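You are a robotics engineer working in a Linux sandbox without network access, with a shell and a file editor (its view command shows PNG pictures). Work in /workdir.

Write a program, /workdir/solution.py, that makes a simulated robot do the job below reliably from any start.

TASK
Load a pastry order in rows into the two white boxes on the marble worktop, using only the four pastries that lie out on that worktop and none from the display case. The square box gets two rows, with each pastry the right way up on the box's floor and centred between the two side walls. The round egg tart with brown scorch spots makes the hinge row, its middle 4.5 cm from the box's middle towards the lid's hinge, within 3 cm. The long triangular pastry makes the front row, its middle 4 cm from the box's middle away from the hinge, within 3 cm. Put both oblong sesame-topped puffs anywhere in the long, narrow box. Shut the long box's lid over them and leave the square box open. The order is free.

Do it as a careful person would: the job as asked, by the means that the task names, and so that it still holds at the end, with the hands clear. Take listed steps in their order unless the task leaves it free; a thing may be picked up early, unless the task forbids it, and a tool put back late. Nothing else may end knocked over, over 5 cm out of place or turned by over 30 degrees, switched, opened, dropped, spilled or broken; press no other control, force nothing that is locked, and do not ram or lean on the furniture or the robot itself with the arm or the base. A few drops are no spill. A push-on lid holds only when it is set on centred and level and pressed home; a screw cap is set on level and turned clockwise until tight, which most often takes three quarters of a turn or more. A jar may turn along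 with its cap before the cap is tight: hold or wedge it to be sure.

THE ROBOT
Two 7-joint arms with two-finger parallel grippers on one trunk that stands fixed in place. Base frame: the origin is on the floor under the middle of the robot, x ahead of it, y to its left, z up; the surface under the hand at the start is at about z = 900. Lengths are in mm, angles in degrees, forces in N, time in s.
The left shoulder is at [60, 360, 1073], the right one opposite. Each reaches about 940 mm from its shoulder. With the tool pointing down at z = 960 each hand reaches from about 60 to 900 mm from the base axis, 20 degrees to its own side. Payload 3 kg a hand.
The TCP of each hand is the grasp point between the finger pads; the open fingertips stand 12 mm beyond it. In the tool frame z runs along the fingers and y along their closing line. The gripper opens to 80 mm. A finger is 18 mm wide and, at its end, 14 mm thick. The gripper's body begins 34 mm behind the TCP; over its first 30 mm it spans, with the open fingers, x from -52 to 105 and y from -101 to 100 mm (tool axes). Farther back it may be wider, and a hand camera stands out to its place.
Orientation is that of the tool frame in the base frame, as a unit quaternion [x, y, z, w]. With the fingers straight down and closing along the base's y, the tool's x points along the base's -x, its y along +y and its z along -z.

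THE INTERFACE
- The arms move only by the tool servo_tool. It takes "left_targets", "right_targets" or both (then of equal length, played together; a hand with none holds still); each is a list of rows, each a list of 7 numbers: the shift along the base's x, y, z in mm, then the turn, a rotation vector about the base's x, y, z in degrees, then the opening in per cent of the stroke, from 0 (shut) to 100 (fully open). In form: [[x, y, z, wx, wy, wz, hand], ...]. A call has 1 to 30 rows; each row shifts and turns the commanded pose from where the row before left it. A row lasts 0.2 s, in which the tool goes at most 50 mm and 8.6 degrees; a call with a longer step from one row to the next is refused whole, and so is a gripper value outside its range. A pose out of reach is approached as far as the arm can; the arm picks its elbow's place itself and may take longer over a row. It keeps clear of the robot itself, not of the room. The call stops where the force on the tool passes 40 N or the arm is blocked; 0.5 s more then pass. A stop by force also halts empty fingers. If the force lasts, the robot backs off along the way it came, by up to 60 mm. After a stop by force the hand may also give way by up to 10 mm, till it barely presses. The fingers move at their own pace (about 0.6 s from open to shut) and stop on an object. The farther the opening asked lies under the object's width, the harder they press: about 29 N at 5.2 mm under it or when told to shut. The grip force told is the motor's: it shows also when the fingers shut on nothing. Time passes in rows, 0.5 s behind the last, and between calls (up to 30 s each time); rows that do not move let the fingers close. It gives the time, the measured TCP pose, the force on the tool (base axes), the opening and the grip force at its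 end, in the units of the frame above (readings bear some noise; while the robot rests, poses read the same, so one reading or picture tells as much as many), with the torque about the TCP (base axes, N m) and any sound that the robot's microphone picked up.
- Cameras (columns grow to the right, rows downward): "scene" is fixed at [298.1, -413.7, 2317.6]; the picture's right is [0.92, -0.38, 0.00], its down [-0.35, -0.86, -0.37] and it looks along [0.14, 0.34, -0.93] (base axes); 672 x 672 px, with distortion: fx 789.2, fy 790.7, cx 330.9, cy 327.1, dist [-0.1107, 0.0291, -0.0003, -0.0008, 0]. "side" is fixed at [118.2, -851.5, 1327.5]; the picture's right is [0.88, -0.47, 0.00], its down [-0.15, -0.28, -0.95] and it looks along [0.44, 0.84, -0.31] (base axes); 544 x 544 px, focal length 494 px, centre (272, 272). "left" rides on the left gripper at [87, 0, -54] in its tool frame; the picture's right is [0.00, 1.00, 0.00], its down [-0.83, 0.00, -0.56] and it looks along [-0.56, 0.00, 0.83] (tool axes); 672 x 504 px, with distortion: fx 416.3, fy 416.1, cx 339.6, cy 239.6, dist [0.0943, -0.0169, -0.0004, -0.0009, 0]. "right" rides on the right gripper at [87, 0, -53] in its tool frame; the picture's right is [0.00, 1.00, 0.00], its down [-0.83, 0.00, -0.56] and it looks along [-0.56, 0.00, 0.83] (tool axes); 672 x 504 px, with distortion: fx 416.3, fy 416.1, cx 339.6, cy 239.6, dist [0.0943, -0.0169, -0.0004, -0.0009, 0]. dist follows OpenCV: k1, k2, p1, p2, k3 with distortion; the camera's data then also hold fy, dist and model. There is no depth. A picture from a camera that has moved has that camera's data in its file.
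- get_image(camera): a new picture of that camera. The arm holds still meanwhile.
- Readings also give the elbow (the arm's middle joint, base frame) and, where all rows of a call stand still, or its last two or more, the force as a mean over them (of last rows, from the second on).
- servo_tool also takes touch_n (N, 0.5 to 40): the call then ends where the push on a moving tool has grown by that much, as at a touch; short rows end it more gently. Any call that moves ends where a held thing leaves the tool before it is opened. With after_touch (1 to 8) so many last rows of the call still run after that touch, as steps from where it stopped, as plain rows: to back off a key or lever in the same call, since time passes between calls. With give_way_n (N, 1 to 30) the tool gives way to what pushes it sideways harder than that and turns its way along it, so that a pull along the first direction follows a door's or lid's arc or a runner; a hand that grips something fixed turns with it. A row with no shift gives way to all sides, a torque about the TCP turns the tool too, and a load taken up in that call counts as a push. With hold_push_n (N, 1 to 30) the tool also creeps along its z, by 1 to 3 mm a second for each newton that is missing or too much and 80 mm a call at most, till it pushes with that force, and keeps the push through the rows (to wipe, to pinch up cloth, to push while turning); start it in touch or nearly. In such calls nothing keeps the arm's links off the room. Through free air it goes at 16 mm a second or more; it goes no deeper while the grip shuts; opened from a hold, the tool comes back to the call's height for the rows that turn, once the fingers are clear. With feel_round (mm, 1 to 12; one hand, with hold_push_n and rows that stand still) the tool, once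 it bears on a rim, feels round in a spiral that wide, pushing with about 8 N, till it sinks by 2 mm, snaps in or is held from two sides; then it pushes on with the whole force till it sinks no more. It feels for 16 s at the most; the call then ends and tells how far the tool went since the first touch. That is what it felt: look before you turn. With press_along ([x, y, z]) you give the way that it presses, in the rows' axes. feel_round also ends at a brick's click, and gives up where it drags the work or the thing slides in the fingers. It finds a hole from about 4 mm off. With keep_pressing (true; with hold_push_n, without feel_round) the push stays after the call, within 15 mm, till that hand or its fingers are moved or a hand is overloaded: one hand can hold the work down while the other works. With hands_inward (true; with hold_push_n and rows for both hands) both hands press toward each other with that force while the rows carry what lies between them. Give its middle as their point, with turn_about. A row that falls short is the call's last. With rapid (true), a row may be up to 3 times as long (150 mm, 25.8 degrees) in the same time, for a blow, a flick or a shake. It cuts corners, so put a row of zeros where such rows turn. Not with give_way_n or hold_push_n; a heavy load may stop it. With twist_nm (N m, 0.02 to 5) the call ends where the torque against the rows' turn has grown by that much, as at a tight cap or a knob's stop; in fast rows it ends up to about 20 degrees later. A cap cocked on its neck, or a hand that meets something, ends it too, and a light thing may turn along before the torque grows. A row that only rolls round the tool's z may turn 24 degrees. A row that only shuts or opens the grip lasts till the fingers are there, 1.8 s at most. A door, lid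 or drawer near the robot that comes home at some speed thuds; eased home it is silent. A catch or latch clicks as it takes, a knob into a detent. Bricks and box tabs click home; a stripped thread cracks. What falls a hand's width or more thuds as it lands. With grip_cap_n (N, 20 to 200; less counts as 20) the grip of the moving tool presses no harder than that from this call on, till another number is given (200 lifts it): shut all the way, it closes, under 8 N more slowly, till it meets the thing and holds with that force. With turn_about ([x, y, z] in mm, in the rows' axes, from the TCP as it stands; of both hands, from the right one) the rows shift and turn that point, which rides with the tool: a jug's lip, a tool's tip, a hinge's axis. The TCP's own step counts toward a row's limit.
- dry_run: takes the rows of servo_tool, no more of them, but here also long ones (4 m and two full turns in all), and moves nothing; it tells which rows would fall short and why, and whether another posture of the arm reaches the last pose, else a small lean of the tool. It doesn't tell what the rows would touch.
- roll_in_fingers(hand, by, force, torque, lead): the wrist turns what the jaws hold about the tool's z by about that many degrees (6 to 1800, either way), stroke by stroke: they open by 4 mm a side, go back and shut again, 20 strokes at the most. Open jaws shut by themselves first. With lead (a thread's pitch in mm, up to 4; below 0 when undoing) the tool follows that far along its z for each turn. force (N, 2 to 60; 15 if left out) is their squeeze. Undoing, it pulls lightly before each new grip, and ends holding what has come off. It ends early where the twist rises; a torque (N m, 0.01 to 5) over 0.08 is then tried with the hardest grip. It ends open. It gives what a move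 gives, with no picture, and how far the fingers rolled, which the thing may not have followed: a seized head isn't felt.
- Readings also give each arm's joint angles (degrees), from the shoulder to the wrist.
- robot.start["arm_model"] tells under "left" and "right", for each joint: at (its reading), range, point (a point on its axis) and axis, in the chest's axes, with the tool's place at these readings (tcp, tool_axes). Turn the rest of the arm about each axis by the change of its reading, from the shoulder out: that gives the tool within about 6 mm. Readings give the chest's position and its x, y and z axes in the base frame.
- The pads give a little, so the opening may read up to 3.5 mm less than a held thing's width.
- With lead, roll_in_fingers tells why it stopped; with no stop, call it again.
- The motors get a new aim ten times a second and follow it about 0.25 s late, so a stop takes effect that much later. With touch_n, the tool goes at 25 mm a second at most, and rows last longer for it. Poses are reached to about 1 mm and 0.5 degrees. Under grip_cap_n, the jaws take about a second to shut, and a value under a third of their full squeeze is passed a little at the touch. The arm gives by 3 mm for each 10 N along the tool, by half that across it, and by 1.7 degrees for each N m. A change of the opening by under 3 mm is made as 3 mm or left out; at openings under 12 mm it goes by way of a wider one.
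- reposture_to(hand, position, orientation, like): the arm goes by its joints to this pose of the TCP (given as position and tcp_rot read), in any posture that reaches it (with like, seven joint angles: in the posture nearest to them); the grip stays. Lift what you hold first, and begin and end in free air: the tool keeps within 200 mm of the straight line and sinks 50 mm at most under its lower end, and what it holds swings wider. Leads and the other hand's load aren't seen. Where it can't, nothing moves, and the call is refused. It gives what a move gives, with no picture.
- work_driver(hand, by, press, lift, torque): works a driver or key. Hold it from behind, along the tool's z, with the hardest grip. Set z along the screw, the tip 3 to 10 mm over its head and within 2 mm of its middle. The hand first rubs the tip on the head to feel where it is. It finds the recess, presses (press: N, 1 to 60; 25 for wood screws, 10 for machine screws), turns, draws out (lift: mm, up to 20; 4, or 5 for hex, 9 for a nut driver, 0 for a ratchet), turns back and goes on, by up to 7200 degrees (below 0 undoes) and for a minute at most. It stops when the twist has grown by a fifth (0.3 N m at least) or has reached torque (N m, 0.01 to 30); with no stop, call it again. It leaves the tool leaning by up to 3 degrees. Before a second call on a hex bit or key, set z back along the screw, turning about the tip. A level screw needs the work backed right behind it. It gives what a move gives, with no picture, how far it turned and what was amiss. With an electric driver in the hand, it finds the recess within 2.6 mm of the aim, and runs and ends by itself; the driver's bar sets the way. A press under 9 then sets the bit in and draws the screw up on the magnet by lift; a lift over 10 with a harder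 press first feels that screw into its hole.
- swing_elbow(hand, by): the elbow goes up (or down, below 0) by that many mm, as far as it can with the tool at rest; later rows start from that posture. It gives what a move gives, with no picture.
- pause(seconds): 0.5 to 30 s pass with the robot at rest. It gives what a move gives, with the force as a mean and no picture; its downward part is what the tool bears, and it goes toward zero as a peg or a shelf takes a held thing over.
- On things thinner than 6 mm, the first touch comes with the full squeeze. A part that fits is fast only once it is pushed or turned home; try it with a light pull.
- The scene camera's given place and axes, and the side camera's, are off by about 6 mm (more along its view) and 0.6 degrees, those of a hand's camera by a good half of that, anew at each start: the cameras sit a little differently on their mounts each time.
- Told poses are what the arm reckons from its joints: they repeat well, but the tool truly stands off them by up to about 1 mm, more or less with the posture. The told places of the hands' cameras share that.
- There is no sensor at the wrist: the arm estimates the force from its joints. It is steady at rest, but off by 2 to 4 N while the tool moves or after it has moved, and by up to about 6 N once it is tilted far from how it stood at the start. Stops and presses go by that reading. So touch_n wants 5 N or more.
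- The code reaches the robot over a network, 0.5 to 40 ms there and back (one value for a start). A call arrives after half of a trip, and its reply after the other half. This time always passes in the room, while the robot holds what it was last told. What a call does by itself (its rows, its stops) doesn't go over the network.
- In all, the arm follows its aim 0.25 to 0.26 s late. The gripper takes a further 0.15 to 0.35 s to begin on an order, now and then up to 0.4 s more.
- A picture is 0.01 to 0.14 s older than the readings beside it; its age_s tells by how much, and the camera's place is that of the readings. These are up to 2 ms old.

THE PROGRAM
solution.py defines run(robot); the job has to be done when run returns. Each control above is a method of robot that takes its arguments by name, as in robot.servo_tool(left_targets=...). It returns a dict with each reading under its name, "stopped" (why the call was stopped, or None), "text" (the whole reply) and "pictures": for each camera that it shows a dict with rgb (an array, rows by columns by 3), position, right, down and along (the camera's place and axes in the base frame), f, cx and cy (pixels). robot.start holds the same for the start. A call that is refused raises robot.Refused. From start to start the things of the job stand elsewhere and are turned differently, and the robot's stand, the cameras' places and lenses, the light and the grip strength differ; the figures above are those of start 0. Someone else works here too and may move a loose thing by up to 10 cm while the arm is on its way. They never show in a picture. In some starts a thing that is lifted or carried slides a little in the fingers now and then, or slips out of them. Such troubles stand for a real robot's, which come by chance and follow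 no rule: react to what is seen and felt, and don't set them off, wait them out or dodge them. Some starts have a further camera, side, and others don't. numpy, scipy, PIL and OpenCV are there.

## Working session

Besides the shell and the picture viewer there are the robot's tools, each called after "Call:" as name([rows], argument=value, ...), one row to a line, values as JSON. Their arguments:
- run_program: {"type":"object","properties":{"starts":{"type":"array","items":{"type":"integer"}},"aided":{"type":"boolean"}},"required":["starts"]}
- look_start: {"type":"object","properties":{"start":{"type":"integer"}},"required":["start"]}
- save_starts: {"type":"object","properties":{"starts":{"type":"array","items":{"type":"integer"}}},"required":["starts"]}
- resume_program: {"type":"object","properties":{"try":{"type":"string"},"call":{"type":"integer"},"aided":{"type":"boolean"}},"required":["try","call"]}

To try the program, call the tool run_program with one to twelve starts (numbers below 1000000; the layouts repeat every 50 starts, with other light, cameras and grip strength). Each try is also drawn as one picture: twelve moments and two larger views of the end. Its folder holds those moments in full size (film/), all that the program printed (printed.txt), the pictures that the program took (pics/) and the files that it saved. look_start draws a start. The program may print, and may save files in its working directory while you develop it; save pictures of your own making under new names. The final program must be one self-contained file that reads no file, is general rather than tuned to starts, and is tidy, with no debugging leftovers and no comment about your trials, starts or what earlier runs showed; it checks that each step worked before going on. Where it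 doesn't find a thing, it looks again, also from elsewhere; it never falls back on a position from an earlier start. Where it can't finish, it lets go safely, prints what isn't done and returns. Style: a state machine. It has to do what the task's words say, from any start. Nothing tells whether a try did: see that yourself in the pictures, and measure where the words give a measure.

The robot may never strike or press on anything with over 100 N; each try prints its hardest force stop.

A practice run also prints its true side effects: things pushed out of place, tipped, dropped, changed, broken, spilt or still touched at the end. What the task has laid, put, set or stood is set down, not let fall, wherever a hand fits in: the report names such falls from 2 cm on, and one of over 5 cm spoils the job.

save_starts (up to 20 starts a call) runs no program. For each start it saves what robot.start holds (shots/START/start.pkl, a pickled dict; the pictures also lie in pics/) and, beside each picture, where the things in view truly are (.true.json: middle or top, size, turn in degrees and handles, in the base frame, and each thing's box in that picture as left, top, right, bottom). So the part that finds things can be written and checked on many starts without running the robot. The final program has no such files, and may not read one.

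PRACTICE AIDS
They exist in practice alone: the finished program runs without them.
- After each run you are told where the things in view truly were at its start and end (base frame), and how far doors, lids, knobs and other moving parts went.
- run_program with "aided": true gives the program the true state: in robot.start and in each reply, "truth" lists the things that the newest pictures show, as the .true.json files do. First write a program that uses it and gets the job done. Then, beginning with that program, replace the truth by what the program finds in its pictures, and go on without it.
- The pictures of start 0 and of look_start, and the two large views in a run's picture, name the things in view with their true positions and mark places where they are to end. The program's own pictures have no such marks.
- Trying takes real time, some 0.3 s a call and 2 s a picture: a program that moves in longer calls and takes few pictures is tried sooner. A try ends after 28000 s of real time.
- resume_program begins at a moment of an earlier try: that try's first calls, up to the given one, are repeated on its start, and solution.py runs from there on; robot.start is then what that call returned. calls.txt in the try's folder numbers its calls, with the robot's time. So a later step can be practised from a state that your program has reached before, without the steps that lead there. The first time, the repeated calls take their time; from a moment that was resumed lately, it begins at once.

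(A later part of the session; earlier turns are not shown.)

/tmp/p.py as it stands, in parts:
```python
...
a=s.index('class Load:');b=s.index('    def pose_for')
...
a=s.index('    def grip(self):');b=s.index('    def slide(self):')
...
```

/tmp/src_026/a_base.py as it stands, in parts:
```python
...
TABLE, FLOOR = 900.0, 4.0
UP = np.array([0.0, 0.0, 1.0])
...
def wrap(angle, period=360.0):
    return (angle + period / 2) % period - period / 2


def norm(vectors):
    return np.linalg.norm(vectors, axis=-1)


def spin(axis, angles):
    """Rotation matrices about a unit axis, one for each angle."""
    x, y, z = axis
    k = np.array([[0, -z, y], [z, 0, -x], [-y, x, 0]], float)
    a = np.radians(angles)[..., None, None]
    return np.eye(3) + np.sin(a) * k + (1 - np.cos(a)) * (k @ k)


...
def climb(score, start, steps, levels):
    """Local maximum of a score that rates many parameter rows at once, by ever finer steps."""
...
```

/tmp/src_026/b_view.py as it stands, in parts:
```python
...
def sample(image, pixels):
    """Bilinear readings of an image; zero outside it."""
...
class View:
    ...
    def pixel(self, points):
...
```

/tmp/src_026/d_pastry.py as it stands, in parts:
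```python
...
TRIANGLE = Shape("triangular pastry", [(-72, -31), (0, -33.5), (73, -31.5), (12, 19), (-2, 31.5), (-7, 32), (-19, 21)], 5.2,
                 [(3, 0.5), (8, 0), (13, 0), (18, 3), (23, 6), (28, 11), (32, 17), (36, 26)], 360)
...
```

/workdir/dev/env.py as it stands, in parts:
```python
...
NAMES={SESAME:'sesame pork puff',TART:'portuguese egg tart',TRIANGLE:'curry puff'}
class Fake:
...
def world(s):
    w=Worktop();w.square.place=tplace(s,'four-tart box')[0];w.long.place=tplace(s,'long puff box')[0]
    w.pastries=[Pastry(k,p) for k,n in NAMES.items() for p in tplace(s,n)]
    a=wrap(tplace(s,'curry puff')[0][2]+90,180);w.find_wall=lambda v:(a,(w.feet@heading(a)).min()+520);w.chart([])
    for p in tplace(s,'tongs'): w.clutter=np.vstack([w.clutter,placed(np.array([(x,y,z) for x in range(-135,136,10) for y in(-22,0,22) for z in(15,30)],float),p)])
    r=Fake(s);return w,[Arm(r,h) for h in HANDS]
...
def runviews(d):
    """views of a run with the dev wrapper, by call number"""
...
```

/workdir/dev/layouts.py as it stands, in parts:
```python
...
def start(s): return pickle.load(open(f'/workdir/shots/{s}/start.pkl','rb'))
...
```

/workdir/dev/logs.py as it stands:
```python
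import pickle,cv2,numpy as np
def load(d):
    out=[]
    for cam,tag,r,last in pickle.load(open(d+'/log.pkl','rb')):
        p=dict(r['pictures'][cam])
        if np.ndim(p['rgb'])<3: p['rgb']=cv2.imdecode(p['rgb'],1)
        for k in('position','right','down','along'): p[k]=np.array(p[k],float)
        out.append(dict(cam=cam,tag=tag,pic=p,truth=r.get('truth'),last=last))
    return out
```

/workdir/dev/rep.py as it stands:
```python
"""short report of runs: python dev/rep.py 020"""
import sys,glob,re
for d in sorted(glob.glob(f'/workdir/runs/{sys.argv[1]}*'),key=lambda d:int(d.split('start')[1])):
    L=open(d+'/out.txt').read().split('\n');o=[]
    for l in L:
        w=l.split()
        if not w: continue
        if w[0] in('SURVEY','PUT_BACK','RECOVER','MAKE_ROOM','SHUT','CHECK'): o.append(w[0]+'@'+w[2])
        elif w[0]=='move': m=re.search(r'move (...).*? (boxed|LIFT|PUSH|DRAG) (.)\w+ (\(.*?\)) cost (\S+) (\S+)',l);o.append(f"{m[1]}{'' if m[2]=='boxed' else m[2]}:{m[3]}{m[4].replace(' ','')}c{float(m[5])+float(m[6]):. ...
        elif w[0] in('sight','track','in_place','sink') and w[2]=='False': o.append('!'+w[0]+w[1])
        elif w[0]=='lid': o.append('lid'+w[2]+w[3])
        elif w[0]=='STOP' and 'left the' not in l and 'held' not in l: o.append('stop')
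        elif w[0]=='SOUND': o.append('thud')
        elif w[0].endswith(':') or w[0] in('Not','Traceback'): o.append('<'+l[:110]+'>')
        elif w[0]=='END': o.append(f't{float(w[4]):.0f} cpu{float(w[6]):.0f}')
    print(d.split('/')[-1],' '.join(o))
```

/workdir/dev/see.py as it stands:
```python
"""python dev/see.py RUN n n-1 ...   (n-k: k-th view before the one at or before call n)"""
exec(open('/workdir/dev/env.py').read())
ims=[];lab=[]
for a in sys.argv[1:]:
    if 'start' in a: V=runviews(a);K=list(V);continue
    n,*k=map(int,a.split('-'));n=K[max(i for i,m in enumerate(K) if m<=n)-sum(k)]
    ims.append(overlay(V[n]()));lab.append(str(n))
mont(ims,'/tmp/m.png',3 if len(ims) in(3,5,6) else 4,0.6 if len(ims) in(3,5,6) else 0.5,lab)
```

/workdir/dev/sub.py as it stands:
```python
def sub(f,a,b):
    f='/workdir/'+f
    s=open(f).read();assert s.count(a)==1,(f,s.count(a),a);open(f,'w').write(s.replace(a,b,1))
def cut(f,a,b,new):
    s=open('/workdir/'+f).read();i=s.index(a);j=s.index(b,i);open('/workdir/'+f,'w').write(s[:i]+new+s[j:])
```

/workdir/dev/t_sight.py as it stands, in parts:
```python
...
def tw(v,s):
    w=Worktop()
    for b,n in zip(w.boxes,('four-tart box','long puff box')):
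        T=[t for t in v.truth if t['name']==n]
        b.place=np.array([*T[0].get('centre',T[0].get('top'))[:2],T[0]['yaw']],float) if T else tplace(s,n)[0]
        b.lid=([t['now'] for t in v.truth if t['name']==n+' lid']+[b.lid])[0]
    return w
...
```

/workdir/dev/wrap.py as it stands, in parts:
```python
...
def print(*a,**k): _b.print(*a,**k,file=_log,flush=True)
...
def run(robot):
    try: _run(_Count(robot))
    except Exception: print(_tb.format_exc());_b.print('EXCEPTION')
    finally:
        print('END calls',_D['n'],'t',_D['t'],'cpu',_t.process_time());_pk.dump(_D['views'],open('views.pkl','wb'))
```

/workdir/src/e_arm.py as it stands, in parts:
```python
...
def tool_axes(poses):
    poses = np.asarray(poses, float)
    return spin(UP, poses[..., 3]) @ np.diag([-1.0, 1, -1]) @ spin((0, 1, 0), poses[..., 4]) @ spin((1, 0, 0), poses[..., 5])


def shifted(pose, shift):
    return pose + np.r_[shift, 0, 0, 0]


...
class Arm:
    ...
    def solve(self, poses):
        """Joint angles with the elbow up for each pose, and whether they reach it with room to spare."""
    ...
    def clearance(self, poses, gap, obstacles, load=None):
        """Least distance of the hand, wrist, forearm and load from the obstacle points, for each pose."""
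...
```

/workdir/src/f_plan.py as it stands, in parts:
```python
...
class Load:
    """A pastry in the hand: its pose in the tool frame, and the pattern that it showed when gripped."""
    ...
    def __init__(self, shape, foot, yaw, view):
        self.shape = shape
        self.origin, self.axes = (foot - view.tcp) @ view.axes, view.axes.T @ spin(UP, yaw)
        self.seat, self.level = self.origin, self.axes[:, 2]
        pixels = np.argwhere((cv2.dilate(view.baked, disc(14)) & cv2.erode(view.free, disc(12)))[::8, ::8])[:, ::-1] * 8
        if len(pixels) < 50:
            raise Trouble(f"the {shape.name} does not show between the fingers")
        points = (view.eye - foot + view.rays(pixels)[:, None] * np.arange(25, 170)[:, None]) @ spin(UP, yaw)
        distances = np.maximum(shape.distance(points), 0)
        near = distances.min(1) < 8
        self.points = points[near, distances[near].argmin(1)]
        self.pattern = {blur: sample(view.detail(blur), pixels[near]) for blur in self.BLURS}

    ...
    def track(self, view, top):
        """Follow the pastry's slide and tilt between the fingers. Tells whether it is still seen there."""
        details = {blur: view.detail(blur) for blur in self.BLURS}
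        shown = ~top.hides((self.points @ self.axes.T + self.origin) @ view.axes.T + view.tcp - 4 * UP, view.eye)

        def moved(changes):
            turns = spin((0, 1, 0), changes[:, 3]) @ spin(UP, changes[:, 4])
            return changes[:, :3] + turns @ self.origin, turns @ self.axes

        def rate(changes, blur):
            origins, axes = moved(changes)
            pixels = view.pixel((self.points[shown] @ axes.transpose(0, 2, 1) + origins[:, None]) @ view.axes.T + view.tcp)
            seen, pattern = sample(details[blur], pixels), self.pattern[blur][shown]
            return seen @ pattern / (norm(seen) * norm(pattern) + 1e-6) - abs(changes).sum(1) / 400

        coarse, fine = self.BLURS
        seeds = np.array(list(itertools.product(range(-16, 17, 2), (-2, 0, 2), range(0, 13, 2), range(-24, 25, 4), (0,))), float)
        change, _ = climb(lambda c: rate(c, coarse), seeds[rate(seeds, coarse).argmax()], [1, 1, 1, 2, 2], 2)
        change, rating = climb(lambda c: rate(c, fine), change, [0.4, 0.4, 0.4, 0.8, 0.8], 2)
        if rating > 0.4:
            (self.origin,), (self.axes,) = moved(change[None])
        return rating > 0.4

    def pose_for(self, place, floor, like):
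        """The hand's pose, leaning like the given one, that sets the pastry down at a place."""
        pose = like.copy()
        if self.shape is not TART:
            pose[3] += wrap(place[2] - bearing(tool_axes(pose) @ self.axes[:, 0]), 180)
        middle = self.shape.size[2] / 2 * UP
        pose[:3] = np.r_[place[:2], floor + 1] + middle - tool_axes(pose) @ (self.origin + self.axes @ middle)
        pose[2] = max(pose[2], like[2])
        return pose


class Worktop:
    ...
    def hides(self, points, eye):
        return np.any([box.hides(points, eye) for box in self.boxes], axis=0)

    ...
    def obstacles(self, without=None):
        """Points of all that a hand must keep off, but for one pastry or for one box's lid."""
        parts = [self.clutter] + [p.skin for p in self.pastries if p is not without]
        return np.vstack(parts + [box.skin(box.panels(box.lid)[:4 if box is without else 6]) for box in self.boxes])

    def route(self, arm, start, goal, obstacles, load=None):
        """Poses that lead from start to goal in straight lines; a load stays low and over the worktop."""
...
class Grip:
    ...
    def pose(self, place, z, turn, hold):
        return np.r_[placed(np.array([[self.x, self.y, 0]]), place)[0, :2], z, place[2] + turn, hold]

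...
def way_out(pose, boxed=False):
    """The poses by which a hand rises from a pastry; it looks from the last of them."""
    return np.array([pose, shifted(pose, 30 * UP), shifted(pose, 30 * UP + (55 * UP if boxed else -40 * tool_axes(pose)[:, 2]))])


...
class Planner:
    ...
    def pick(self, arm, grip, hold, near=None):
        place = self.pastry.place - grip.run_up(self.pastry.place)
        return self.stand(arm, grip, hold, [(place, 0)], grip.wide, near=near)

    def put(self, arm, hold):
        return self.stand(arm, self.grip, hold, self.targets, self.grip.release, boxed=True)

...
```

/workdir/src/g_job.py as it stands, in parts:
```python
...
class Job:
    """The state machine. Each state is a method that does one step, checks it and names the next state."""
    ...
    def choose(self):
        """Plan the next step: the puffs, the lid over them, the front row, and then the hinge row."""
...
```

Call:
run_program(starts=[2,4,9,25,35,36], aided=true)

```text
start 2: the program ran to its end; ended at 742 s after 534 calls; force stops 0; side effects: none; picture: runs/029_start2/film.png
truly, at the start (base frame, mm): portuguese egg tart middle [644.0, 502.0, 915.0], turned 82.0 degrees; four-tart box top [664.0, 340.0, 901.0], turned -176.0 degrees; curry puff middle [479.0, 437.0, 918.0], turned -88.0 degrees; sesame pork puff middle [489.0, 169.0, 919.0], turned 143.0 degrees; long puff box top [707.0, 51.0, 901.0], turned 120.0 degrees; sesame pork puff middle [554.0, -131.0, 919.0], turned -52.0 degrees; long puff box lid middle [657.0, 22.0, 1008.0], turned to 98.0 degrees (shut 0.0, open 115.0); four-tart box lid middle [674.0, 209.0, 1038.0], turned to 115.0 degrees (shut 0.0, open 115.0); four-tart box middle [664.0, 340.0, 925.0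], turned -176.0 degrees; long puff box middle [707.0, 51.0, 926.0], turned 120.0 degrees
truly, at the end (base frame, mm): portuguese egg tart middle [644.0, 502.0, 915.0], turned 82.0 degrees; four-tart box top [664.0, 340.0, 901.0], turned -176.0 degrees; curry puff middle [479.0, 437.0, 918.0], turned -88.0 degrees; sesame pork puff middle [489.0, 169.0, 919.0], turned 147.0 degrees; long puff box top [707.0, 51.0, 901.0], turned 120.0 degrees; sesame pork puff middle [557.0, -132.0, 919.0], turned -62.0 degrees; long puff box lid middle [657.0, 22.0, 1008.0], turned to 98.0 degrees (shut 0.0, open 115.0)
truly, parts that move: long puff box lid turns from 0 (shut) to 115 (open) degrees: 98 at the start, 98 to 98 on the way, 98 at the end; four-tart box lid turns from 0 (shut) to 115 (open) degrees: 115 at the start, 115 to 115 on the way, 115 at the end

start 4: the program ran to its end; ended at 854 s after 652 calls; force stops 1, the hardest at 40 N; side effects: none; picture: runs/029_start4/film.png
truly, at the start (base frame, mm): portuguese egg tart middle [537.0, 525.0, 915.0], turned -122.0 degrees; four-tart box top [624.0, 257.0, 901.0], turned 87.0 degrees; curry puff middle [476.0, 307.0, 918.0], turned -93.0 degrees; sesame pork puff middle [595.0, 102.0, 919.0], turned 91.0 degrees; long puff box top [624.0, -159.0, 901.0], turned 179.0 degrees; sesame pork puff middle [438.0, 10.0, 919.0], turned 112.0 degrees; long puff box lid middle [623.0, -216.0, 1008.0], turned to 98.0 degrees (shut 0.0, open 115.0); four-tart box lid middle [493.0, 264.0, 1038.0], turned to 115.0 degrees (shut 0.0, open 115.0); long puff box middle [624.0, -159.0, 926.0], turned 179.0 degrees; four-tart box middle [624.0, 257.0, 925.0], turned 87.0 degrees; tongs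 middle [588.0, -324.0, 915.0], turned -3.0 degrees
truly, at the end (base frame, mm): portuguese egg tart middle [580.0, 257.0, 919.0], turned 113.0 degrees; four-tart box top [624.0, 257.0, 901.0], turned 87.0 degrees; curry puff middle [661.0, 254.0, 922.0], turned -94.0 degrees; sesame pork puff middle [662.0, -161.0, 923.0], turned 90.0 degrees; sesame pork puff middle [587.0, -159.0, 923.0], turned 86.0 degrees; long puff box lid middle [624.0, -154.0, 952.0], turned to -0.0 degrees (shut 0.0, open 115.0)
truly, parts that move: long puff box lid turns from 0 (shut) to 115 (open) degrees: 98 at the start, -0 to 98 on the way, -0 at the end; four-tart box lid turns from 0 (shut) to 115 (open) degrees: 115 at the start, 115 to 115 on the way, 115 at the end

start 9: the program ran to its end; ended at 871 s after 699 calls; force stops 0; side effects: none; picture: runs/029_start9/film.png
truly, at the start (base frame, mm): portuguese egg tart middle [589.0, 572.0, 915.0], turned 49.0 degrees; four-tart box top [664.0, 351.0, 901.0], turned 72.0 degrees; curry puff middle [457.0, 421.0, 918.0], turned -91.0 degrees; sesame pork puff middle [673.0, 93.0, 919.0], turned -138.0 degrees; long puff box top [698.0, -77.0, 901.0], turned 6.0 degrees; sesame pork puff middle [492.0, -208.0, 919.0], turned 130.0 degrees; long puff box lid middle [692.0, -20.0, 1008.0], turned to 98.0 degrees (shut 0.0, open 115.0); four-tart box lid middle [539.0, 391.0, 1038.0], turned to 115.0 degrees (shut 0.0, open 115.0); four-tart box middle [664.0, 351.0, 925.0], turned 72.0 degrees; long puff box middle [698.0, -77.0, 926.0], turned 6.0 degrees; tongs middle [600.0, -312.0, 915.0], turned -1.0 degrees; tea bag sachet middle [724.0, 678.0, 910.0], turned -92.0 degrees
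truly, at the end (base frame, mm): portuguese egg tart middle [618.0, 366.0, 919.0], turned -22.0 degrees; four-tart box top [664.0, 351.0, 901.0], turned 72.0 degrees; curry puff middle [701.0, 344.0, 922.0], turned 72.0 degrees; sesame pork puff middle [737.0, -71.0, 923.0], turned -84.0 degrees; sesame pork puff middle [662.0, -83.0, 923.0], turned 95.0 degrees; long puff box lid middle [699.0, -82.0, 952.0], turned to 0.1 degrees (shut 0.0, open 115.0)
truly, parts that move: long puff box lid turns from 0 (shut) to 115 (open) degrees: 98 at the start, 0.1 to 98 on the way, 0.1 at the end; four-tart box lid turns from 0 (shut) to 115 (open) degrees: 115 at the start, 115 to 115 on the way, 115 at the end

start 25: the program did not end by itself; ended at 559 s after 391 calls; force stops 0; side effects: curry puff is still touched; picture: runs/029_start25/film.png
truly, at the start (base frame, mm): portuguese egg tart middle [545.0, 481.0, 915.0], turned 177.0 degrees; four-tart box top [590.0, 211.0, 901.0], turned -84.0 degrees; curry puff middle [409.0, 291.0, 918.0], turned -84.0 degrees; sesame pork puff middle [435.0, -60.0, 919.0], turned -119.0 degrees; sesame pork puff middle [541.0, -129.0, 919.0], turned 70.0 degrees; long puff box lid middle [634.0, -63.0, 1008.0], turned to 98.0 degrees (shut 0.0, open 115.0); four-tart box lid middle [720.0, 225.0, 1038.0], turned to 115.0 degrees (shut 0.0, open 115.0); four-tart box middle [590.0, 211.0, 925.0], turned -84.0 degrees; long puff box middle [690.0, -75.0, 926.0], turned 78.0 degrees
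truly, at the end (base frame, mm): portuguese egg tart middle [545.0, 481.0, 915.0], turned 177.0 degrees; four-tart box top [590.0, 211.0, 901.0], turned -84.0 degrees; curry puff middle [407.0, 291.0, 988.0], turned -85.0 degrees; sesame pork puff middle [696.0, -37.0, 923.0], turned -12.0 degrees; sesame pork puff middle [685.0, -112.0, 923.0], turned 168.0 degrees; long puff box lid middle [695.0, -76.0, 952.0], turned to -0.0 degrees (shut 0.0, open 115.0); four-tart box middle [590.0, 211.0, 925.0], turned -84.0 degrees; four-tart box lid middle [720.0, 225.0, 1038.0], turned to 115.0 degrees (shut 0.0, open 115.0)
truly, parts that move: long puff box lid turns from 0 (shut) to 115 (open) degrees: 98 at the start, -0 to 98 on the way, -0 at the end; four-tart box lid turns from 0 (shut) to 115 (open) degrees: 115 at the start, 115 to 115 on the way, 115 at the end

start 35: the program ran to its end; ended at 710 s after 508 calls; force stops 0; side effects: none; picture: runs/029_start35/film.png
truly, at the start (base frame, mm): portuguese egg tart middle [608.0, 396.0, 915.0], turned -112.0 degrees; four-tart box top [677.0, 133.0, 901.0], turned 120.0 degrees; curry puff middle [507.0, 472.0, 918.0], turned -90.0 degrees; sesame pork puff middle [483.0, -125.0, 919.0], turned -19.0 degrees; long puff box top [718.0, -122.0, 901.0], turned 131.0 degrees; sesame pork puff middle [488.0, -228.0, 919.0], turned 142.0 degrees; long puff box lid middle [674.0, -159.0, 1008.0], turned to 98.0 degrees (shut 0.0, open 115.0); four-tart box lid middle [564.0, 67.0, 1038.0], turned to 115.0 degrees (shut 0.0, open 115.0); four-tart box middle [677.0, 133.0, 925.0], turned 120.0 degrees; tongs middle [655.0, -375.0, 915.0], turned 0.0 degrees; long puff box middle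 [718.0, -122.0, 926.0], turned 131.0 degrees
truly, at the end (base frame, mm): portuguese egg tart middle [608.0, 396.0, 915.0], turned -112.0 degrees; four-tart box top [677.0, 133.0, 901.0], turned 120.0 degrees; curry puff middle [507.0, 472.0, 918.0], turned -90.0 degrees; sesame pork puff middle [571.0, -128.0, 919.0], turned -11.0 degrees; long puff box top [718.0, -122.0, 901.0], turned 131.0 degrees; sesame pork puff middle [484.0, -226.0, 919.0], turned 140.0 degrees; long puff box lid middle [674.0, -159.0, 1008.0], turned to 98.0 degrees (shut 0.0, open 115.0)
truly, parts that move: long puff box lid turns from 0 (shut) to 115 (open) degrees: 98 at the start, 98 to 98 on the way, 98 at the end; four-tart box lid turns from 0 (shut) to 115 (open) degrees: 115 at the start, 115 to 115 on the way, 115 at the end

start 36: the program ran to its end; ended at 717 s after 533 calls; force stops 0; side effects: none; picture: runs/029_start36/film.png
truly, at the start (base frame, mm): portuguese egg tart middle [549.0, 481.0, 915.0], turned -65.0 degrees; four-tart box top [637.0, 119.0, 901.0], turned 90.0 degrees; curry puff middle [410.0, 171.0, 918.0], turned -87.0 degrees; sesame pork puff middle [470.0, -137.0, 919.0], turned 46.0 degrees; long puff box top [670.0, -126.0, 901.0], turned 151.0 degrees; sesame pork puff middle [637.0, -351.0, 919.0], turned 155.0 degrees; long puff box lid middle [642.0, -177.0, 1008.0], turned to 98.0 degrees (shut 0.0, open 115.0); four-tart box lid middle [506.0, 120.0, 1038.0], turned to 115.0 degrees (shut 0.0, open 115.0); four-tart box middle [637.0, 119.0, 925.0], turned 90.0 degrees; tongs middle [598.0, -532.0, 915.0], turned 3.0 degrees; long puff box middle [670.0, -126.0, 926.0], turned 151.0 degrees
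truly, at the end (base frame, mm): portuguese egg tart middle [594.0, 119.0, 919.0], turned 146.0 degrees; four-tart box top [637.0, 119.0, 901.0], turned 90.0 degrees; curry puff middle [675.0, 118.0, 922.0], turned -90.0 degrees; sesame pork puff middle [639.0, -108.0, 923.0], turned -119.0 degrees; sesame pork puff middle [704.0, -144.0, 923.0], turned 62.0 degrees; long puff box lid middle [673.0, -121.0, 952.0], turned to 0.1 degrees (shut 0.0, open 115.0)
truly, parts that move: long puff box lid turns from 0 (shut) to 115 (open) degrees: 98 at the start, 0.1 to 98 on the way, 0.1 at the end; four-tart box lid turns from 0 (shut) to 115 (open) degrees: 115 at the start, 115 to 115 on the way, 115 at the end
```

```bash
cd /workdir && python dev/rep.py 029
```

```text
029_start2 SURVEY@0 ses:l(-13,0)c8 <CARRY: no free way for the left hand> RECOVER@144 PUT_BACK@144 ses:l(-13,0)c8 <CARRY: no free way for the left hand> RECOVER@191 PUT_BACK@191 ses:l(-18,0)c8 <CARRY: no free way for the left hand> RECOVER@237 PUT_BACK@237 ses:l(-18,0)c8 <CARRY: no free way for the left hand> RECOVER@285 PUT_BACK@285 ses:l(-13,0)c10 <CARRY: no free way for the left hand> RECOVER@333 PUT_BACK@333 ses:l(-13,0)c10 <CARRY: no free way for the left hand> RECOVER@380 PUT_BACK@380 ses:l(-18,0)c10 <CARRY: no free way for the left hand> RECOVER@425 PUT_BACK@425 ses:l(-18,0)c10 <CARRY: no free way for the left hand> RECOVER@473 PUT_BACK@473 ses:l(-18,-5)c11 <CARRY: no free way for the left hand> <Not done: 2 sesame puff not in its place.> <Not done: 1 triangular pastry not in its place.> <Not done: 1 egg tart not in its place.> <Not done: the long box's lid is not shut.> t742 cpu187
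029_start4 SURVEY@0 ses:l(-13,0)c8 sesLIFT:r(0,0)c1 ses:l(-13,0)c8 SHUT@288 thud lid1[-0.0] triDRAG:l(-33,0)c11 stop <SLIDE: the left hand did not get there: stopped in row 1 (left hand): the force on the tool passed its limit a> RECOVER@380 SURVEY@387 tri:l(0,0)c5 !sink#480 tri:l(0,0)c7 triPUSH:l(-13,0)c12 egg:l(-13,0)c5 CHECK@636 t854 cpu118
029_start9 SURVEY@0 ses:r(-13,0)c8 ses:r(-13,5)c15 SHUT@236 thud lid1[0.1] triDRAG:l(0,0)c3 tri:l(0,0)c5 triPUSH:l(-9,0)c6 egg:l(-18,0)c8 !track#456 PUT_BACK@456 egg:l(-18,0)c9 !track#521 PUT_BACK@521 egg:l(-13,0)c6 !track#592 PUT_BACK@592 egg:l(-13,0)c7 CHECK@683 t871 cpu118
029_start25 SURVEY@0 ses:r(-13,0)c8 sesPUSH:l(-25,0)c5 sesPUSH:l(-9,0)c2 ses:r(-13,0)c8 SHUT@301 lid1[-0.0] tri:l(0,5)c9
029_start35 SURVEY@0 ses:r(-13,0)c9 <CARRY: no free way for the right hand> RECOVER@126 PUT_BACK@126 ses:r(-18,0)c9 <CARRY: no free way for the right hand> RECOVER@171 PUT_BACK@171 ses:r(-13,0)c9 ses:r(-18,0)c9 <CARRY: no free way for the right hand> RECOVER@222 PUT_BACK@222 ses:r(-13,0)c11 <CARRY: no free way for the right hand> RECOVER@268 PUT_BACK@268 ses:r(-18,0)c11 <CARRY: no free way for the right hand> RECOVER@313 PUT_BACK@313 ses:r(-18,0)c11 <CARRY: no free way for the right hand> RECOVER@361 PUT_BACK@361 ses:r(-18,-5)c12 <CARRY: no free way for the right hand> RECOVER@406 PUT_BACK@406 ses:r(-18,-5)c12 <CARRY: no free way for the right hand> RECOVER@451 PUT_BACK@451 ses:r(-13,0)c13 <CARRY: no free way for the right hand> <Not done: 2 sesame puff not in its place.> <Not done: 1 triangular pastry not in its place.> <Not done: 1 egg tart not in its place.> <Not done: the long box's lid is not shut.> t710 cpu172
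029_start36 SURVEY@0 ses:l(-13,0)c8 sesPUSH:r(0,0)c0 ses:l(-25,-5)c14 SHUT@280 thud lid1[0.1] triDRAG:l(0,0)c3 tri:l(-9,0)c8 triPUSH:l(-13,0)c14 egg:l(-18,0)c7 CHECK@517 t717 cpu117
```

```bash
cd /workdir; tail -n 6 runs/029_start25/out.txt | cut -c1-160; tail -n 3 runs/029_start25/calls.txt | cut -c1-200; cat runs/029_start25/printed.txt | tail -n 5; ls -la --time-style=full-iso runs/029_start25 | head -12; ls -d runs/03* 2>/dev/null; echo; dev/lg 029_start4 345 387 | cut -c1-150; grep -E "^ *(378|379|380)\b" runs/029_start4/calls.txt | cut -c1-300
```

```text
    sink #382 True 916.1 65.9 3.0
  pinch 2.42 gap 65.5
CARRY call 387 t=555
    >388 l [409, 294, 932, 95, 0, 5] off 1.1 0.4 el 5 F [ 1.2 -1.6 -1.5] gap 65.9 sq 2.0
  track #389 True 0.97 z 934 tilt 0 err [-1.1  0.4  0.2] z 934 tilt 1
    >390 l [405, 293, 986, 95, 0, 5] off 0.6 0.4 el 3 F [ 0.4 -1.1  0. ] gap 65.9 sq 2.5
389 556.5 s get_image
390 559.2 s servo_tool
391 559.2 s get_image
total 1268
drwxr-xr-x  4 agent agent    4096 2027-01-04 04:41:49.411676627 +0000 .
drwxr-xr-x 80 agent agent    4096 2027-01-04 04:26:42.475638374 +0000 ..
-rw-r--r--  1 agent agent    8500 1970-01-01 00:00:00.000000000 +0000 calls.txt
drwxr-xr-x  2 agent agent    4096 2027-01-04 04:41:49.379676626 +0000 film
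-rw-r--r--  1 agent agent 1157773 1970-01-01 00:00:00.000000000 +0000 film.png
-rw-r--r--  1 agent agent   12797 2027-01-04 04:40:49.463674099 +0000 out.txt
drwxr-xr-x  2 agent agent    4096 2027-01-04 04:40:50.388222849 +0000 pics
-rw-r--r--  1 agent agent       0 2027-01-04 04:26:02.710870434 +0000 printed.txt
-rw-r--r--  1 agent agent   92228 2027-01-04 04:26:02.350014145 +0000 solution.py

 ~346 r [350, -650, 1360, -45, 13, 0] n 5 top 1360 off 0.2 0.2 18s gap 79.9 sq 0.1
 ~351 l [448, 319, 1008, -33, -33, 0] n 4 top 1270 off 0.3 0.2 9s gap 79.9 sq 0.1
 sight #354 tri True 0.79 [474.2 307. 266.6] err [-1.8 -0. -0.4] z 918 tilt 0
 >355 l [466, 307, 974, -33, -33, 0] off 0.7 0.2 el 14 F [0.8 1. 1.1] gap 15.8 sq 0.1
 sight #356 tri True 0.66 [473.8 307.3 266.8] err [-2.2 0.3 -0.2] z 918 tilt 0
 >357 l [466, 308, 974, -33, -33, 0] off 0.7 0.2 el 14 F [1.2 1.6 0.8] gap 15.8 sq 0.0
SLIDE call 357 t=492
 >358 l [466, 308, 955, -33, -33, 0] off 0.3 0.1 el 19 F [1.2 1.9 1.5] gap 15.8 sq 0.1
 >379 l [440, 434, 943, -33, -33, 0] off 2.1 0.2 el 48 F [3. 1.1 2.6] gap 15.8 sq 0.0
 STOP stopped in row 1 (left hand): the force on the tool passed its limit at 40 N (the readings
 >380 l [440, 436, 945, -33, -33, 0] off 0.6 0.1 el 48 F [1.2 0.8 3.1] gap 15.6 sq 0.1
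SLIDE: the left hand did not get there: stopped in row 1 (left hand): the force on the tool passed its limit at 40 N (the readings are from after the 
RECOVER call 380 t=516
 >383 l [422, 448, 1009, -33, -33, 0] off 0.5 0.0 el 46 F [ 1.9 1.4 -0.8] gap 25.9 sq 0.1
 ~387 l [350, 650, 1360, 45, 13, 0] n 3 top 1360 off 0.1 0.2 6s gap 25.9 sq 0.1
SURVEY call 387 t=528
 found [('ses', [662.0, -161.0, 269.0]), ('ses', [587.0, -159.0, 266.0]), ('egg', [537.0, 526.0, 2.0]), ('tri', [458.0, 424.0, 263.0])] [array([623.9,
378 509.3 s pause
379 515.0 s servo_tool
380 515.6 s servo_tool
```

```bash
cd /workdir && dev/lg 029_start9 415 680 | grep -E "move|sink|pinch|track|STOP|PUT_|sight|~" | cut -c1-120
```

```text
 ~415 l [726, 348, 1031, -120, 5, 0] n 2 top 1031 off 0.3 0.3 4s gap 33.6 sq 0.1
 sight #418 tri True 0.63 [702. 344.5 71.6] err [ 1. 0.5 -0.4] z 922 tilt 0
 move egg tart boxed left (-18, 0) cost 0.6 6.9 [589. 572.6 7.5] -> [619.3 366.2 162.6] cpu 2
 ~422 l [594, 584, 989, -112, -18, 0] n 3 top 1031 off 0.5 0.1 7s gap 80.0 sq 0.1
 sight #423 egg True 0.90 [589.4 572.9 7.5] err [0.4 0.9 0. ] z 915 tilt 0
 sight #425 egg True 1.00 [589.4 572.5 7.5] err [0.4 0.5 0. ] z 915 tilt 0
 sink #444 True 920.9 65.4 1.4
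 pinch 1.66 gap 65.4
 track #451 True 0.96 z 931 tilt 0 err [-1.4 1.2 0. ] z 931 tilt 0
 track #453 True 0.93 z 984 tilt 1 err [-0.2 1.2 0. ] z 983 tilt 0
 ~455 l [672, 539, 989, -182, -18, 0] n 1 top 989 off 0.6 0.2 4s gap 65.4 sq 1.5
 track #456 False 0.28 z 984 tilt 1 err [1.1 1.2 0. ] z 984 tilt 0
PUT_BACK call 456 t=607
 pinch 1.72 gap 65.4
 ~462 l [672, 539, 989, -182, -18, 0] n 1 top 989 off 0.5 0.2 2s gap 65.4 sq 0.9
 pinch 1.62 gap 65.4
 ~468 l [594, 584, 989, -112, -18, 0] n 1 top 989 off 0.3 0.3 3s gap 65.4 sq 1.4
 pinch 1.70 gap 65.4
 ~479 l [602, 597, 1036, -120, 5, 0] n 1 top 1036 off 0.7 0.2 2s gap 77.4 sq 0.0
 sight #482 egg True 0.96 [594.9 584.7 7.4] err [-0.1 0.7 0. ] z 915 tilt 0
 move egg tart boxed left (-18, 0) cost 0.3 8.9 [594.9 584.7 7.4] -> [619.3 366.2 162.6] cpu 2
 ~484 l [600, 596, 989, -113, -18, 0] n 1 top 989 off 0.3 0.2 4s gap 77.4 sq 0.2
 sight #485 egg True 0.92 [594.8 584.4 7.4] err [-0.2 0.4 0. ] z 915 tilt 0
 sight #487 egg True 0.93 [594.8 584.4 7.4] err [-0.2 0.4 0. ] z 915 tilt 0
 sink #506 True 921.0 65.8 1.8
 pinch 1.76 gap 65.8
 track #513 True 0.97 z 931 tilt 0 err [0.4 1.3 0. ] z 931 tilt 0
 track #515 True 0.94 z 984 tilt 0 err [0.7 1.1 0. ] z 983 tilt 0
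 ~517 l [678, 551, 989, -182, -18, 0] n 1 top 989 off 0.9 0.4 3s gap 65.8 sq 1.5
 track #518 True 0.61 z 984 tilt 1 err [0.3 0.4 0. ] z 984 tilt 0
 ~520 l [664, 508, 995, -182, -18, 0] n 1 top 995 off 0.2 0.2 2s gap 65.8 sq 2.1
 track #521 False 0.29 z 989 tilt 0 err [0.3 0.3 0. ] z 989 tilt 0
PUT_BACK call 521 t=675
 pinch 1.58 gap 65.8
 ~527 l [664, 508, 995, -182, -18, 0] n 1 top 995 off 0.2 0.2 2s gap 65.8 sq 1.6
 pinch 1.66 gap 65.8
 ~533 l [678, 551, 989, -182, -18, 0] n 1 top 989 off 0.6 0.2 2s gap 65.8 sq 2.0
 pinch 1.58 gap 65.8
 ~539 l [600, 596, 989, -113, -18, 0] n 1 top 989 off 0.4 0.1 3s gap 65.8 sq 1.0
 pinch 1.40 gap 65.8
 ~550 l [607, 609, 1036, -120, 5, 0] n 1 top 1036 off 0.7 0.1 2s gap 76.8 sq 0.1
 sight #553 egg True 0.96 [598.7 595.4 7.4] err [-0.3 0.4 0. ] z 915 tilt 0
 move egg tart boxed left (-13, 0) cost 0.6 4.9 [598.7 595.4 7.4] -> [619.3 366.2 162.6] cpu 2
 ~555 l [602, 604, 990, -113, -13, 0] n 1 top 990 off 0.6 0.2 4s gap 79.8 sq 0.0
 sight #556 egg True 0.96 [598.7 595.3 7.4] err [-0.3 0.3 0. ] z 915 tilt 0
 sight #558 egg True 0.95 [598.6 595.3 7.4] err [-0.4 0.3 0. ] z 915 tilt 0
 sink #577 True 920.9 66.0 1.0
 pinch 1.64 gap 66.0
 track #584 True 0.97 z 931 tilt 0 err [0.1 1.1 0. ] z 931 tilt 0
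 track #586 True 0.95 z 984 tilt 0 err [1.1 1.7 0. ] z 984 tilt 0
 ~588 l [680, 559, 990, -182, -13, 0] n 1 top 990 off 0.5 0.1 4s gap 66.0 sq 1.2
 track #589 True 0.67 z 984 tilt 0 err [ 1.1 -0.1 0. ] z 984 tilt 0
 ~591 l [664, 507, 996, -182, -13, 0] n 1 top 996 off 0.3 0.1 3s gap 66.0 sq 1.5
 track #592 False 0.18 z 991 tilt 0 err [1.2 0.2 0. ] z 991 tilt 0
PUT_BACK call 592 t=751
 pinch 1.62 gap 66.0
 ~598 l [664, 507, 996, -182, -13, 0] n 1 top 996 off 0.3 0.1 2s gap 66.0 sq 2.1
 pinch 1.70 gap 66.0
 ~604 l [680, 559, 990, -182, -13, 0] n 1 top 990 off 0.5 0.1 2s gap 66.0 sq 1.7
 pinch 1.52 gap 66.0
 ~610 l [602, 604, 990, -113, -13, 0] n 1 top 990 off 0.6 0.3 3s gap 66.0 sq 1.9
 pinch 1.52 gap 66.0
 ~621 l [610, 617, 1036, -120, 5, 0] n 1 top 1036 off 0.7 0.3 2s gap 77.0 sq 0.1
 sight #624 egg True 0.96 [601.6 602.7 7.3] err [-0.4 0.7 0. ] z 915 tilt 0
 move egg tart boxed left (-13, 0) cost 0.4 6.9 [601.6 602.7 7.3] -> [619.3 366.2 162.6] cpu 2
 ~626 l [605, 611, 990, -113, -13, 0] n 1 top 990 off 0.7 0.2 4s gap 80.0 sq 0.1
 sight #627 egg True 0.95 [601.5 602.7 7.3] err [-0.5 0.7 0. ] z 915 tilt 0
 sight #629 egg True 0.97 [601.5 602.5 7.3] err [-0.5 0.5 0. ] z 915 tilt 0
 sink #648 True 921.1 65.4 2.0
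 pinch 1.76 gap 65.4
 track #655 True 0.97 z 931 tilt 0 err [-0.3 1.2 0. ] z 931 tilt 0
 track #657 True 0.96 z 984 tilt 0 err [-0.7 0.8 0. ] z 984 tilt 0
 ~659 l [683, 566, 990, -113, -13, 0] n 1 top 990 off 0.5 0.1 4s gap 65.4 sq 1.9
 track #660 True 0.97 z 985 tilt 0 err [-0.3 1. 0. ] z 985 tilt 0
 ~662 l [665, 509, 997, -133, -13, 0] n 1 top 997 off 0.7 0.2 3s gap 65.4 sq 2.4
 track #663 True 0.90 z 991 tilt 0 err [0.4 1.4 0. ] z 991 tilt 0
 ~665 l [651, 466, 1001, -148, -13, 0] n 1 top 1001 off 0.4 0.2 3s gap 65.4 sq 1.7
 track #666 True 0.82 z 996 tilt 0 err [0.8 0.5 0. ] z 996 tilt 0
 ~668 l [619, 366, 1013, -182, -13, 0] n 1 top 1013 off 0.9 0.3 4s gap 65.4 sq 1.9
 track #669 True 0.60 z 1008 tilt 0 err [1.2 0.4 0. ] z 1008 tilt 0
 track #672 True 0.68 z 952 tilt 0 err [1. 0.2 0. ] z 952 tilt 0
 ~680 l [634, 367, 1036, -180, 5, 0] n 1 top 1036 off 0.3 0.2 3s gap 77.4 sq 0.0
```

```bash
cd /workdir && export OMP_NUM_THREADS=1 OPENBLAS_NUM_THREADS=1; free -m; cat /sys/fs/cgroup/memory.max /sys/fs/cgroup/memory.events 2>/dev/null; python - <<'P'
exec(open('dev/env.py').read())
import tracemalloc
V=runviews('028_start15');w,arms=world(15)
v0=V[439]();t=[t for t in v0.truth if t['name']=='curry puff'][0]
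L=Load(TRIANGLE,np.r_[t['centre'][:2],900.],t['yaw'],v0);print(len(L.points))
v=V[443]();tracemalloc.start();t0=time.time();print(L.track(v,w),time.time()-t0,tracemalloc.get_traced_memory()[1]/1e6)
P
python dev/see.py 029_start9 453 456 521 592
```

```text
               total        used        free      shared  buff/cache   available
Mem:            3984         311        3741          13         112        3673
Swap:              0           0           0
1503
True 1.0805153846740723 678.303988
```

View /tmp/m.png

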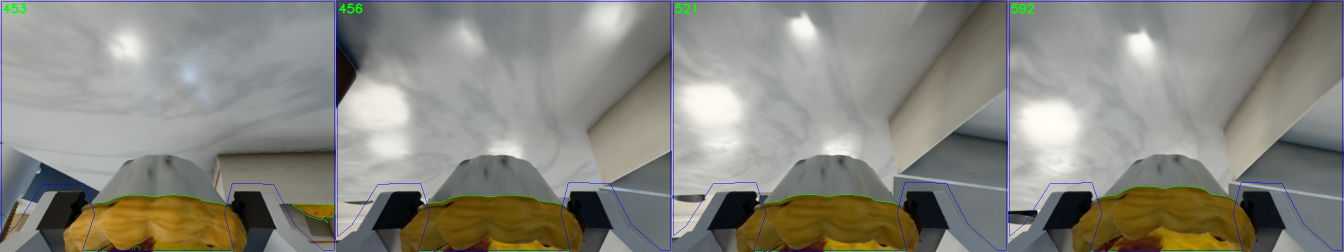

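```bash
cd /workdir && cat dev/t_track.py; ls runs | grep -E "^02[2-9]" | tr '\n' ' '; df -h /workdir | tail -1
```

```text
exec(open('/workdir/dev/t_sight.py').read().split("if __name__")[0])
for d in sys.argv[1:]:
    s=int(d.split('start')[1])%50;L=None;o=[]
    def near(v): return min(((k,t) for k,name in NAMES.items() for t in v.truth if t['name']==name),key=lambda kt:math.dist(kt[1]['centre'],v.tcp),default=(None,None))
    for n,l in runviews(d).items():
        if l.tag not in('grip','carry','set_down'): continue
        v=l();k,t=near(v)
        if k is None: continue
        if l.tag=='grip':
            try: L=Load(k,np.r_[t['centre'][:2],TABLE],t['yaw'],v);o.append(f'\n{d[4:]} {n} {k.name[:3]} {len(L.points)}:')
            except Trouble: L=None
        elif L:
            global_c=climb
            def climb(*a,f=global_c):
                global RT;r=f(*a);RT=r[1];return r
            L.track(v,tw(v,s));climb=global_c
            c=v.tcp+v.axes@(L.origin+L.axes@(k.size[2]/2*UP));A=v.axes@L.axes
            o.append(f"{RT:.2f} e{norm((c-t['centre'])[:2]):.0f},{c[2]-t['centre'][2]:.0f} t{np.degrees(np.arccos(min(1,A[2,2]))):.0f}/{t.get('tilt',0):.0f} |")
    print(*o,end='')
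022_start0 022_start32 022_start34 022_start4 023_start11 023_start7 024_start0 024_start10 024_start15 024_start36 024_start4 024_start8 025_start4 026_start0 026_start10 026_start15 026_start19 026_start36 026_start8 027_start11 027_start7 028_start15 029_start2 029_start25 029_start35 029_start36 029_start4 029_start9 /dev/vda        252G  4.1G   78G   5% /
```

```bash
cd /workdir && export OMP_NUM_THREADS=1 OPENBLAS_NUM_THREADS=1; python - <<'P'
import sys;sys.path.insert(0,'dev')
from sub import *
f='src/f_plan.py'
sub(f,"""        self.pattern = {blur""","""        self.golden = sample(view.baked, pixels[near]) > 0
        self.pattern = {blur""")
cut(f,"        shown = ~top.hides((self.points","    def pose_for",'''        shown = np.flatnonzero(~top.hides((self.points @ self.axes.T + self.origin) @ view.axes.T + view.tcp - 4 * UP, view.eye))

        def moved(changes):
            turns = spin((0, 1, 0), changes[:, 3]) @ spin(UP, changes[:, 4])
            return changes[:, :3] + turns @ self.origin, turns @ self.axes

        def read(image, changes, chosen):
            origins, axes = moved(changes)
            return sample(image, view.pixel((self.points[chosen] @ axes.transpose(0, 2, 1) + origins[:, None]) @ view.axes.T + view.tcp))

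        def rate(changes, blur, chosen=shown):
            seen, pattern = read(details[blur], changes, chosen), self.pattern[blur][chosen]
            return seen @ pattern / (norm(seen) * norm(pattern) + 1e-6) - abs(changes).sum(1) / 400

        coarse, fine = self.BLURS
        seeds = np.array(list(itertools.product(range(-16, 17, 2), (-2, 0, 2), range(0, 13, 2), range(-24, 25, 4), (0,))), float)
        seed = seeds[rate(seeds, coarse, shown[::1 + len(shown) // 300]).argmax()]
        change, _ = climb(lambda c: rate(c, coarse), seed, [1, 1, 1, 2, 2], 2)
        change, rating = climb(lambda c: rate(c, fine), change, [0.4, 0.4, 0.4, 0.8, 0.8], 2)
        same = (read(view.baked, change[None], shown)[0] > 0) == self.golden[shown]
        outline = min(same[self.golden[shown] == side].sum() / (1 + (self.golden[shown] == side).sum()) for side in (False, True))
        self.dbg = (_, rating, outline)
        if rating > 0.4 or outline > 0.8:
            (self.origin,), (self.axes,) = moved(change[None])
        return rating > 0.4 or outline > 0.8

''')
P
cat > dev/t_track.py <<'E'
exec(open('/workdir/dev/t_sight.py').read().split("if __name__")[0])
R=[]
for d in sys.argv[2:]:
    s=int(d.split('start')[1])%50;L=None
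    def near(v,k0=None): return min(((k,t) for k,name in NAMES.items() for t in v.truth if t['name']==name and k0 in(None,k)),key=lambda kt:math.dist(kt[1]['centre'],v.tcp),default=(None,None))
    for n,l in runviews(d).items():
        if l.tag not in('grip','carry','set_down'): continue
        v=l()
        if l.tag=='grip':
            k,t=near(v)
            try: L=Load(k,np.r_[t['centre'][:2],TABLE],t['yaw'],v);c0=(t['centre']-v.tcp)@v.axes
            except (Trouble,TypeError): L=None
        elif L:
            _,t=near(v,k);ok=L.track(v,tw(v,s)) and L.steady
            slid=norm((t['centre']-v.tcp)@v.axes-c0) if t else 999;c=v.tcp+v.axes@(L.origin+L.axes@(k.size[2]/2*UP))
            R.append((d,n,k.name[:3],bool(ok),round(slid),t.get('tilt',0) if t else 0,round(norm(c-t['centre'])) if t else 999,*np.round(getattr(L,'dbg',()),2).tolist()))
pickle.dump(R,open(sys.argv[1],'wb'))
E
python dev/t_track.py /tmp/a.pkl 022_start0 022_start32 022_start34 022_start4 025_start4 026_start0 026_start10 026_start15 & python dev/t_track.py /tmp/b.pkl 026_start19 026_start36 026_start8 028_start15 029_start36 029_start4 029_start9; wait
python - <<'P'
import pickle
R=pickle.load(open('/tmp/a.pkl','rb'))+pickle.load(open('/tmp/b.pkl','rb'))
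good=[r for r in R if r[4]<8 and r[5]<12];print(len(R),len(good),'max err',max(r[6] for r in good))
print('bad:',*[r for r in R if r not in good],sep='\n')
print('weak good:',*[r for r in good if r[8]<0.55 or r[9]<0.72 or not r[3]],sep='\n')
P
```

```text
355 348 max err 3
bad:
('025_start4', 494, 'tri', False, 13, 55, 14, 0.17, 0.05, 0.4)
('026_start15', 329, 'tri', False, 15, 60, 9, 0.35, 0.09, 0.86)
('026_start36', 420, 'tri', False, 335, 0, 334, 0.0, 0.0, 0.0)
('026_start8', 201, 'ses', False, 2, 13, 2, 0.64, 0.24, 0.4)
('028_start15', 347, 'tri', False, 14, 0, 3, 0.86, 0.64, 0.86)
('028_start15', 349, 'tri', False, 68, 0, 57, 0.45, 0.22, 0.78)
('028_start15', 397, 'tri', False, 68, 0, 66, 0.42, 0.14, 0.47)
weak good:
('022_start32', 241, 'ses', True, 1, 3, 2, 0.9, 0.83, 0.7)
('026_start19', 127, 'ses', True, 3, 4, 3, 0.88, 0.86, 0.7)
('028_start15', 559, 'egg', True, 1, 0, 1, 0.91, 0.8, 0.7)
('028_start15', 562, 'egg', True, 0, 0, 1, 0.91, 0.85, 0.58)
('029_start36', 255, 'ses', True, 2, 1, 1, 0.93, 0.91, 0.67)
('029_start4', 267, 'ses', True, 1, 0, 2, 0.79, 0.74, 0.68)
('029_start9', 215, 'ses', True, 1, 3, 1, 0.87, 0.79, 0.69)
('029_start9', 221, 'ses', True, 1, 3, 1, 0.85, 0.8, 0.65)
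('029_start9', 521, 'egg', False, 1, 0, 2, 0.7, 0.2, 0.7)
('029_start9', 592, 'egg', False, 1, 0, 1, 0.72, 0.19, 0.75)
```

```bash
cd /workdir && export OMP_NUM_THREADS=1 OPENBLAS_NUM_THREADS=1; python - <<'P'
import pickle
R=pickle.load(open('/tmp/a.pkl','rb'))+pickle.load(open('/tmp/b.pkl','rb'))
print(sorted(r[7] for r in R if r[4]<8 and r[5]<12)[:12])
import sys;sys.path.insert(0,'dev')
from sub import *
f='src/f_plan.py'
sub(f,"""        self.golden = sample(view.baked, pixels[near]) > 0
""","")
cut(f,"        def read(image","    def pose_for",'''        def rate(changes, blur, chosen=shown):
            origins, axes = moved(changes)
            pixels = view.pixel((self.points[chosen] @ axes.transpose(0, 2, 1) + origins[:, None]) @ view.axes.T + view.tcp)
            seen, pattern = sample(details[blur], pixels), self.pattern[blur][chosen]
            return seen @ pattern / (norm(seen) * norm(pattern) + 1e-6) - abs(changes).sum(1) / 400

        coarse, fine = self.BLURS
        seeds = np.array(list(itertools.product(range(-16, 17, 2), (-2, 0, 2), range(0, 13, 2), range(-24, 25, 4), (0,))), float)
        seed = seeds[rate(seeds, coarse, shown[::1 + len(shown) // 300]).argmax()]
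        rough, likeness = climb(lambda c: rate(c, coarse), seed, [1, 1, 1, 2, 2], 2)
        exact, rating = climb(lambda c: rate(c, fine), rough, [0.4, 0.4, 0.4, 0.8, 0.8], 2)
        if likeness > 0.55:
            (self.origin,), (self.axes,) = moved((exact if rating > 0.4 else rough)[None])
        return likeness > 0.55

''')
sub('dev/wrap.py',"'cpu',_t.process_time());","'cpu',_t.process_time(),'MB',__import__('resource').getrusage(0).ru_maxrss//1000);")
sub('dev/rep.py',"cpu{float(w[6]):.0f}')","cpu{float(w[6]):.0f} '+''.join(w[8:9]))")
P
grep -m1 "move" runs/029_start2/out.txt; grep -m1 move runs/029_start35/out.txt
python - <<'P'
exec(open('dev/env.py').read())
for s in (2,35):
    w,arms=world(s);job=Job(Fake(s));job.top=w;job.choose();m=job.move;arm=m.pick.arm;arm.gap=42
    L=Load.__new__(Load);L.shape=m.pastry.shape;A=tool_axes(m.pick.pose);L.origin=(m.pastry.foot-m.pick.pose[:3])@A;L.axes=A.T@spin(UP,m.pastry.place[2])
    ob=w.obstacles(m.pastry);g=way_out(m.put.pose,True)[2];print(way_out(m.pick.pose)[2],g)
    W=np.array([shifted(g,z*UP) for z in range(0,200,15)]);print(arm.clearance(W,42,ob,L).round(),arm.solve(W)[0][:,3].round())
    try: print(w.route(arm,way_out(m.pick.pose)[2],g,ob,L).round())
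    except Trouble as e: print(e)
P
```

```text
[0.7, 0.72, 0.72, 0.72, 0.72, 0.72, 0.72, 0.73, 0.73, 0.73, 0.74, 0.75]
  move sesame puff boxed left (-13, 0) cost 0.2 7.9 [ 554.2 -131.5  129. ] -> [724.8  19.3 209.8] cpu 11
  move sesame puff boxed right (-13, 0) cost 0.2 8.4 [ 486.5 -227.1  142.7] -> [ 742.3 -150.4  220.7] cpu 8
[ 548.46 -123.91  988.97  -52.    -13.      0.  ] [ 725.5    18.96 1015.   -150.    -13.      0.  ]
[ 12.  14.   3. -99. -99. -99. -99. -99. -99. -99. -99. -99. -99. -99.] [50. 47. 44. 39. 27. 21. 42. 43. 32. 38. 38. 38. 38. 38.]
no free way for the left hand
[ 495.09 -233.54  988.97  142.    -13.      0.  ] [ 742.27 -149.92 1015.    221.    -13.      0.  ]
[ 12.  14.   3.  -1.   3.  18. -99. -99. -99. -99. -99. -99. -99. -99.] [60. 58. 55. 52. 49. 44. 37. 28. 39.  6. 31. 38. 38. 38.]
no free way for the right hand
```

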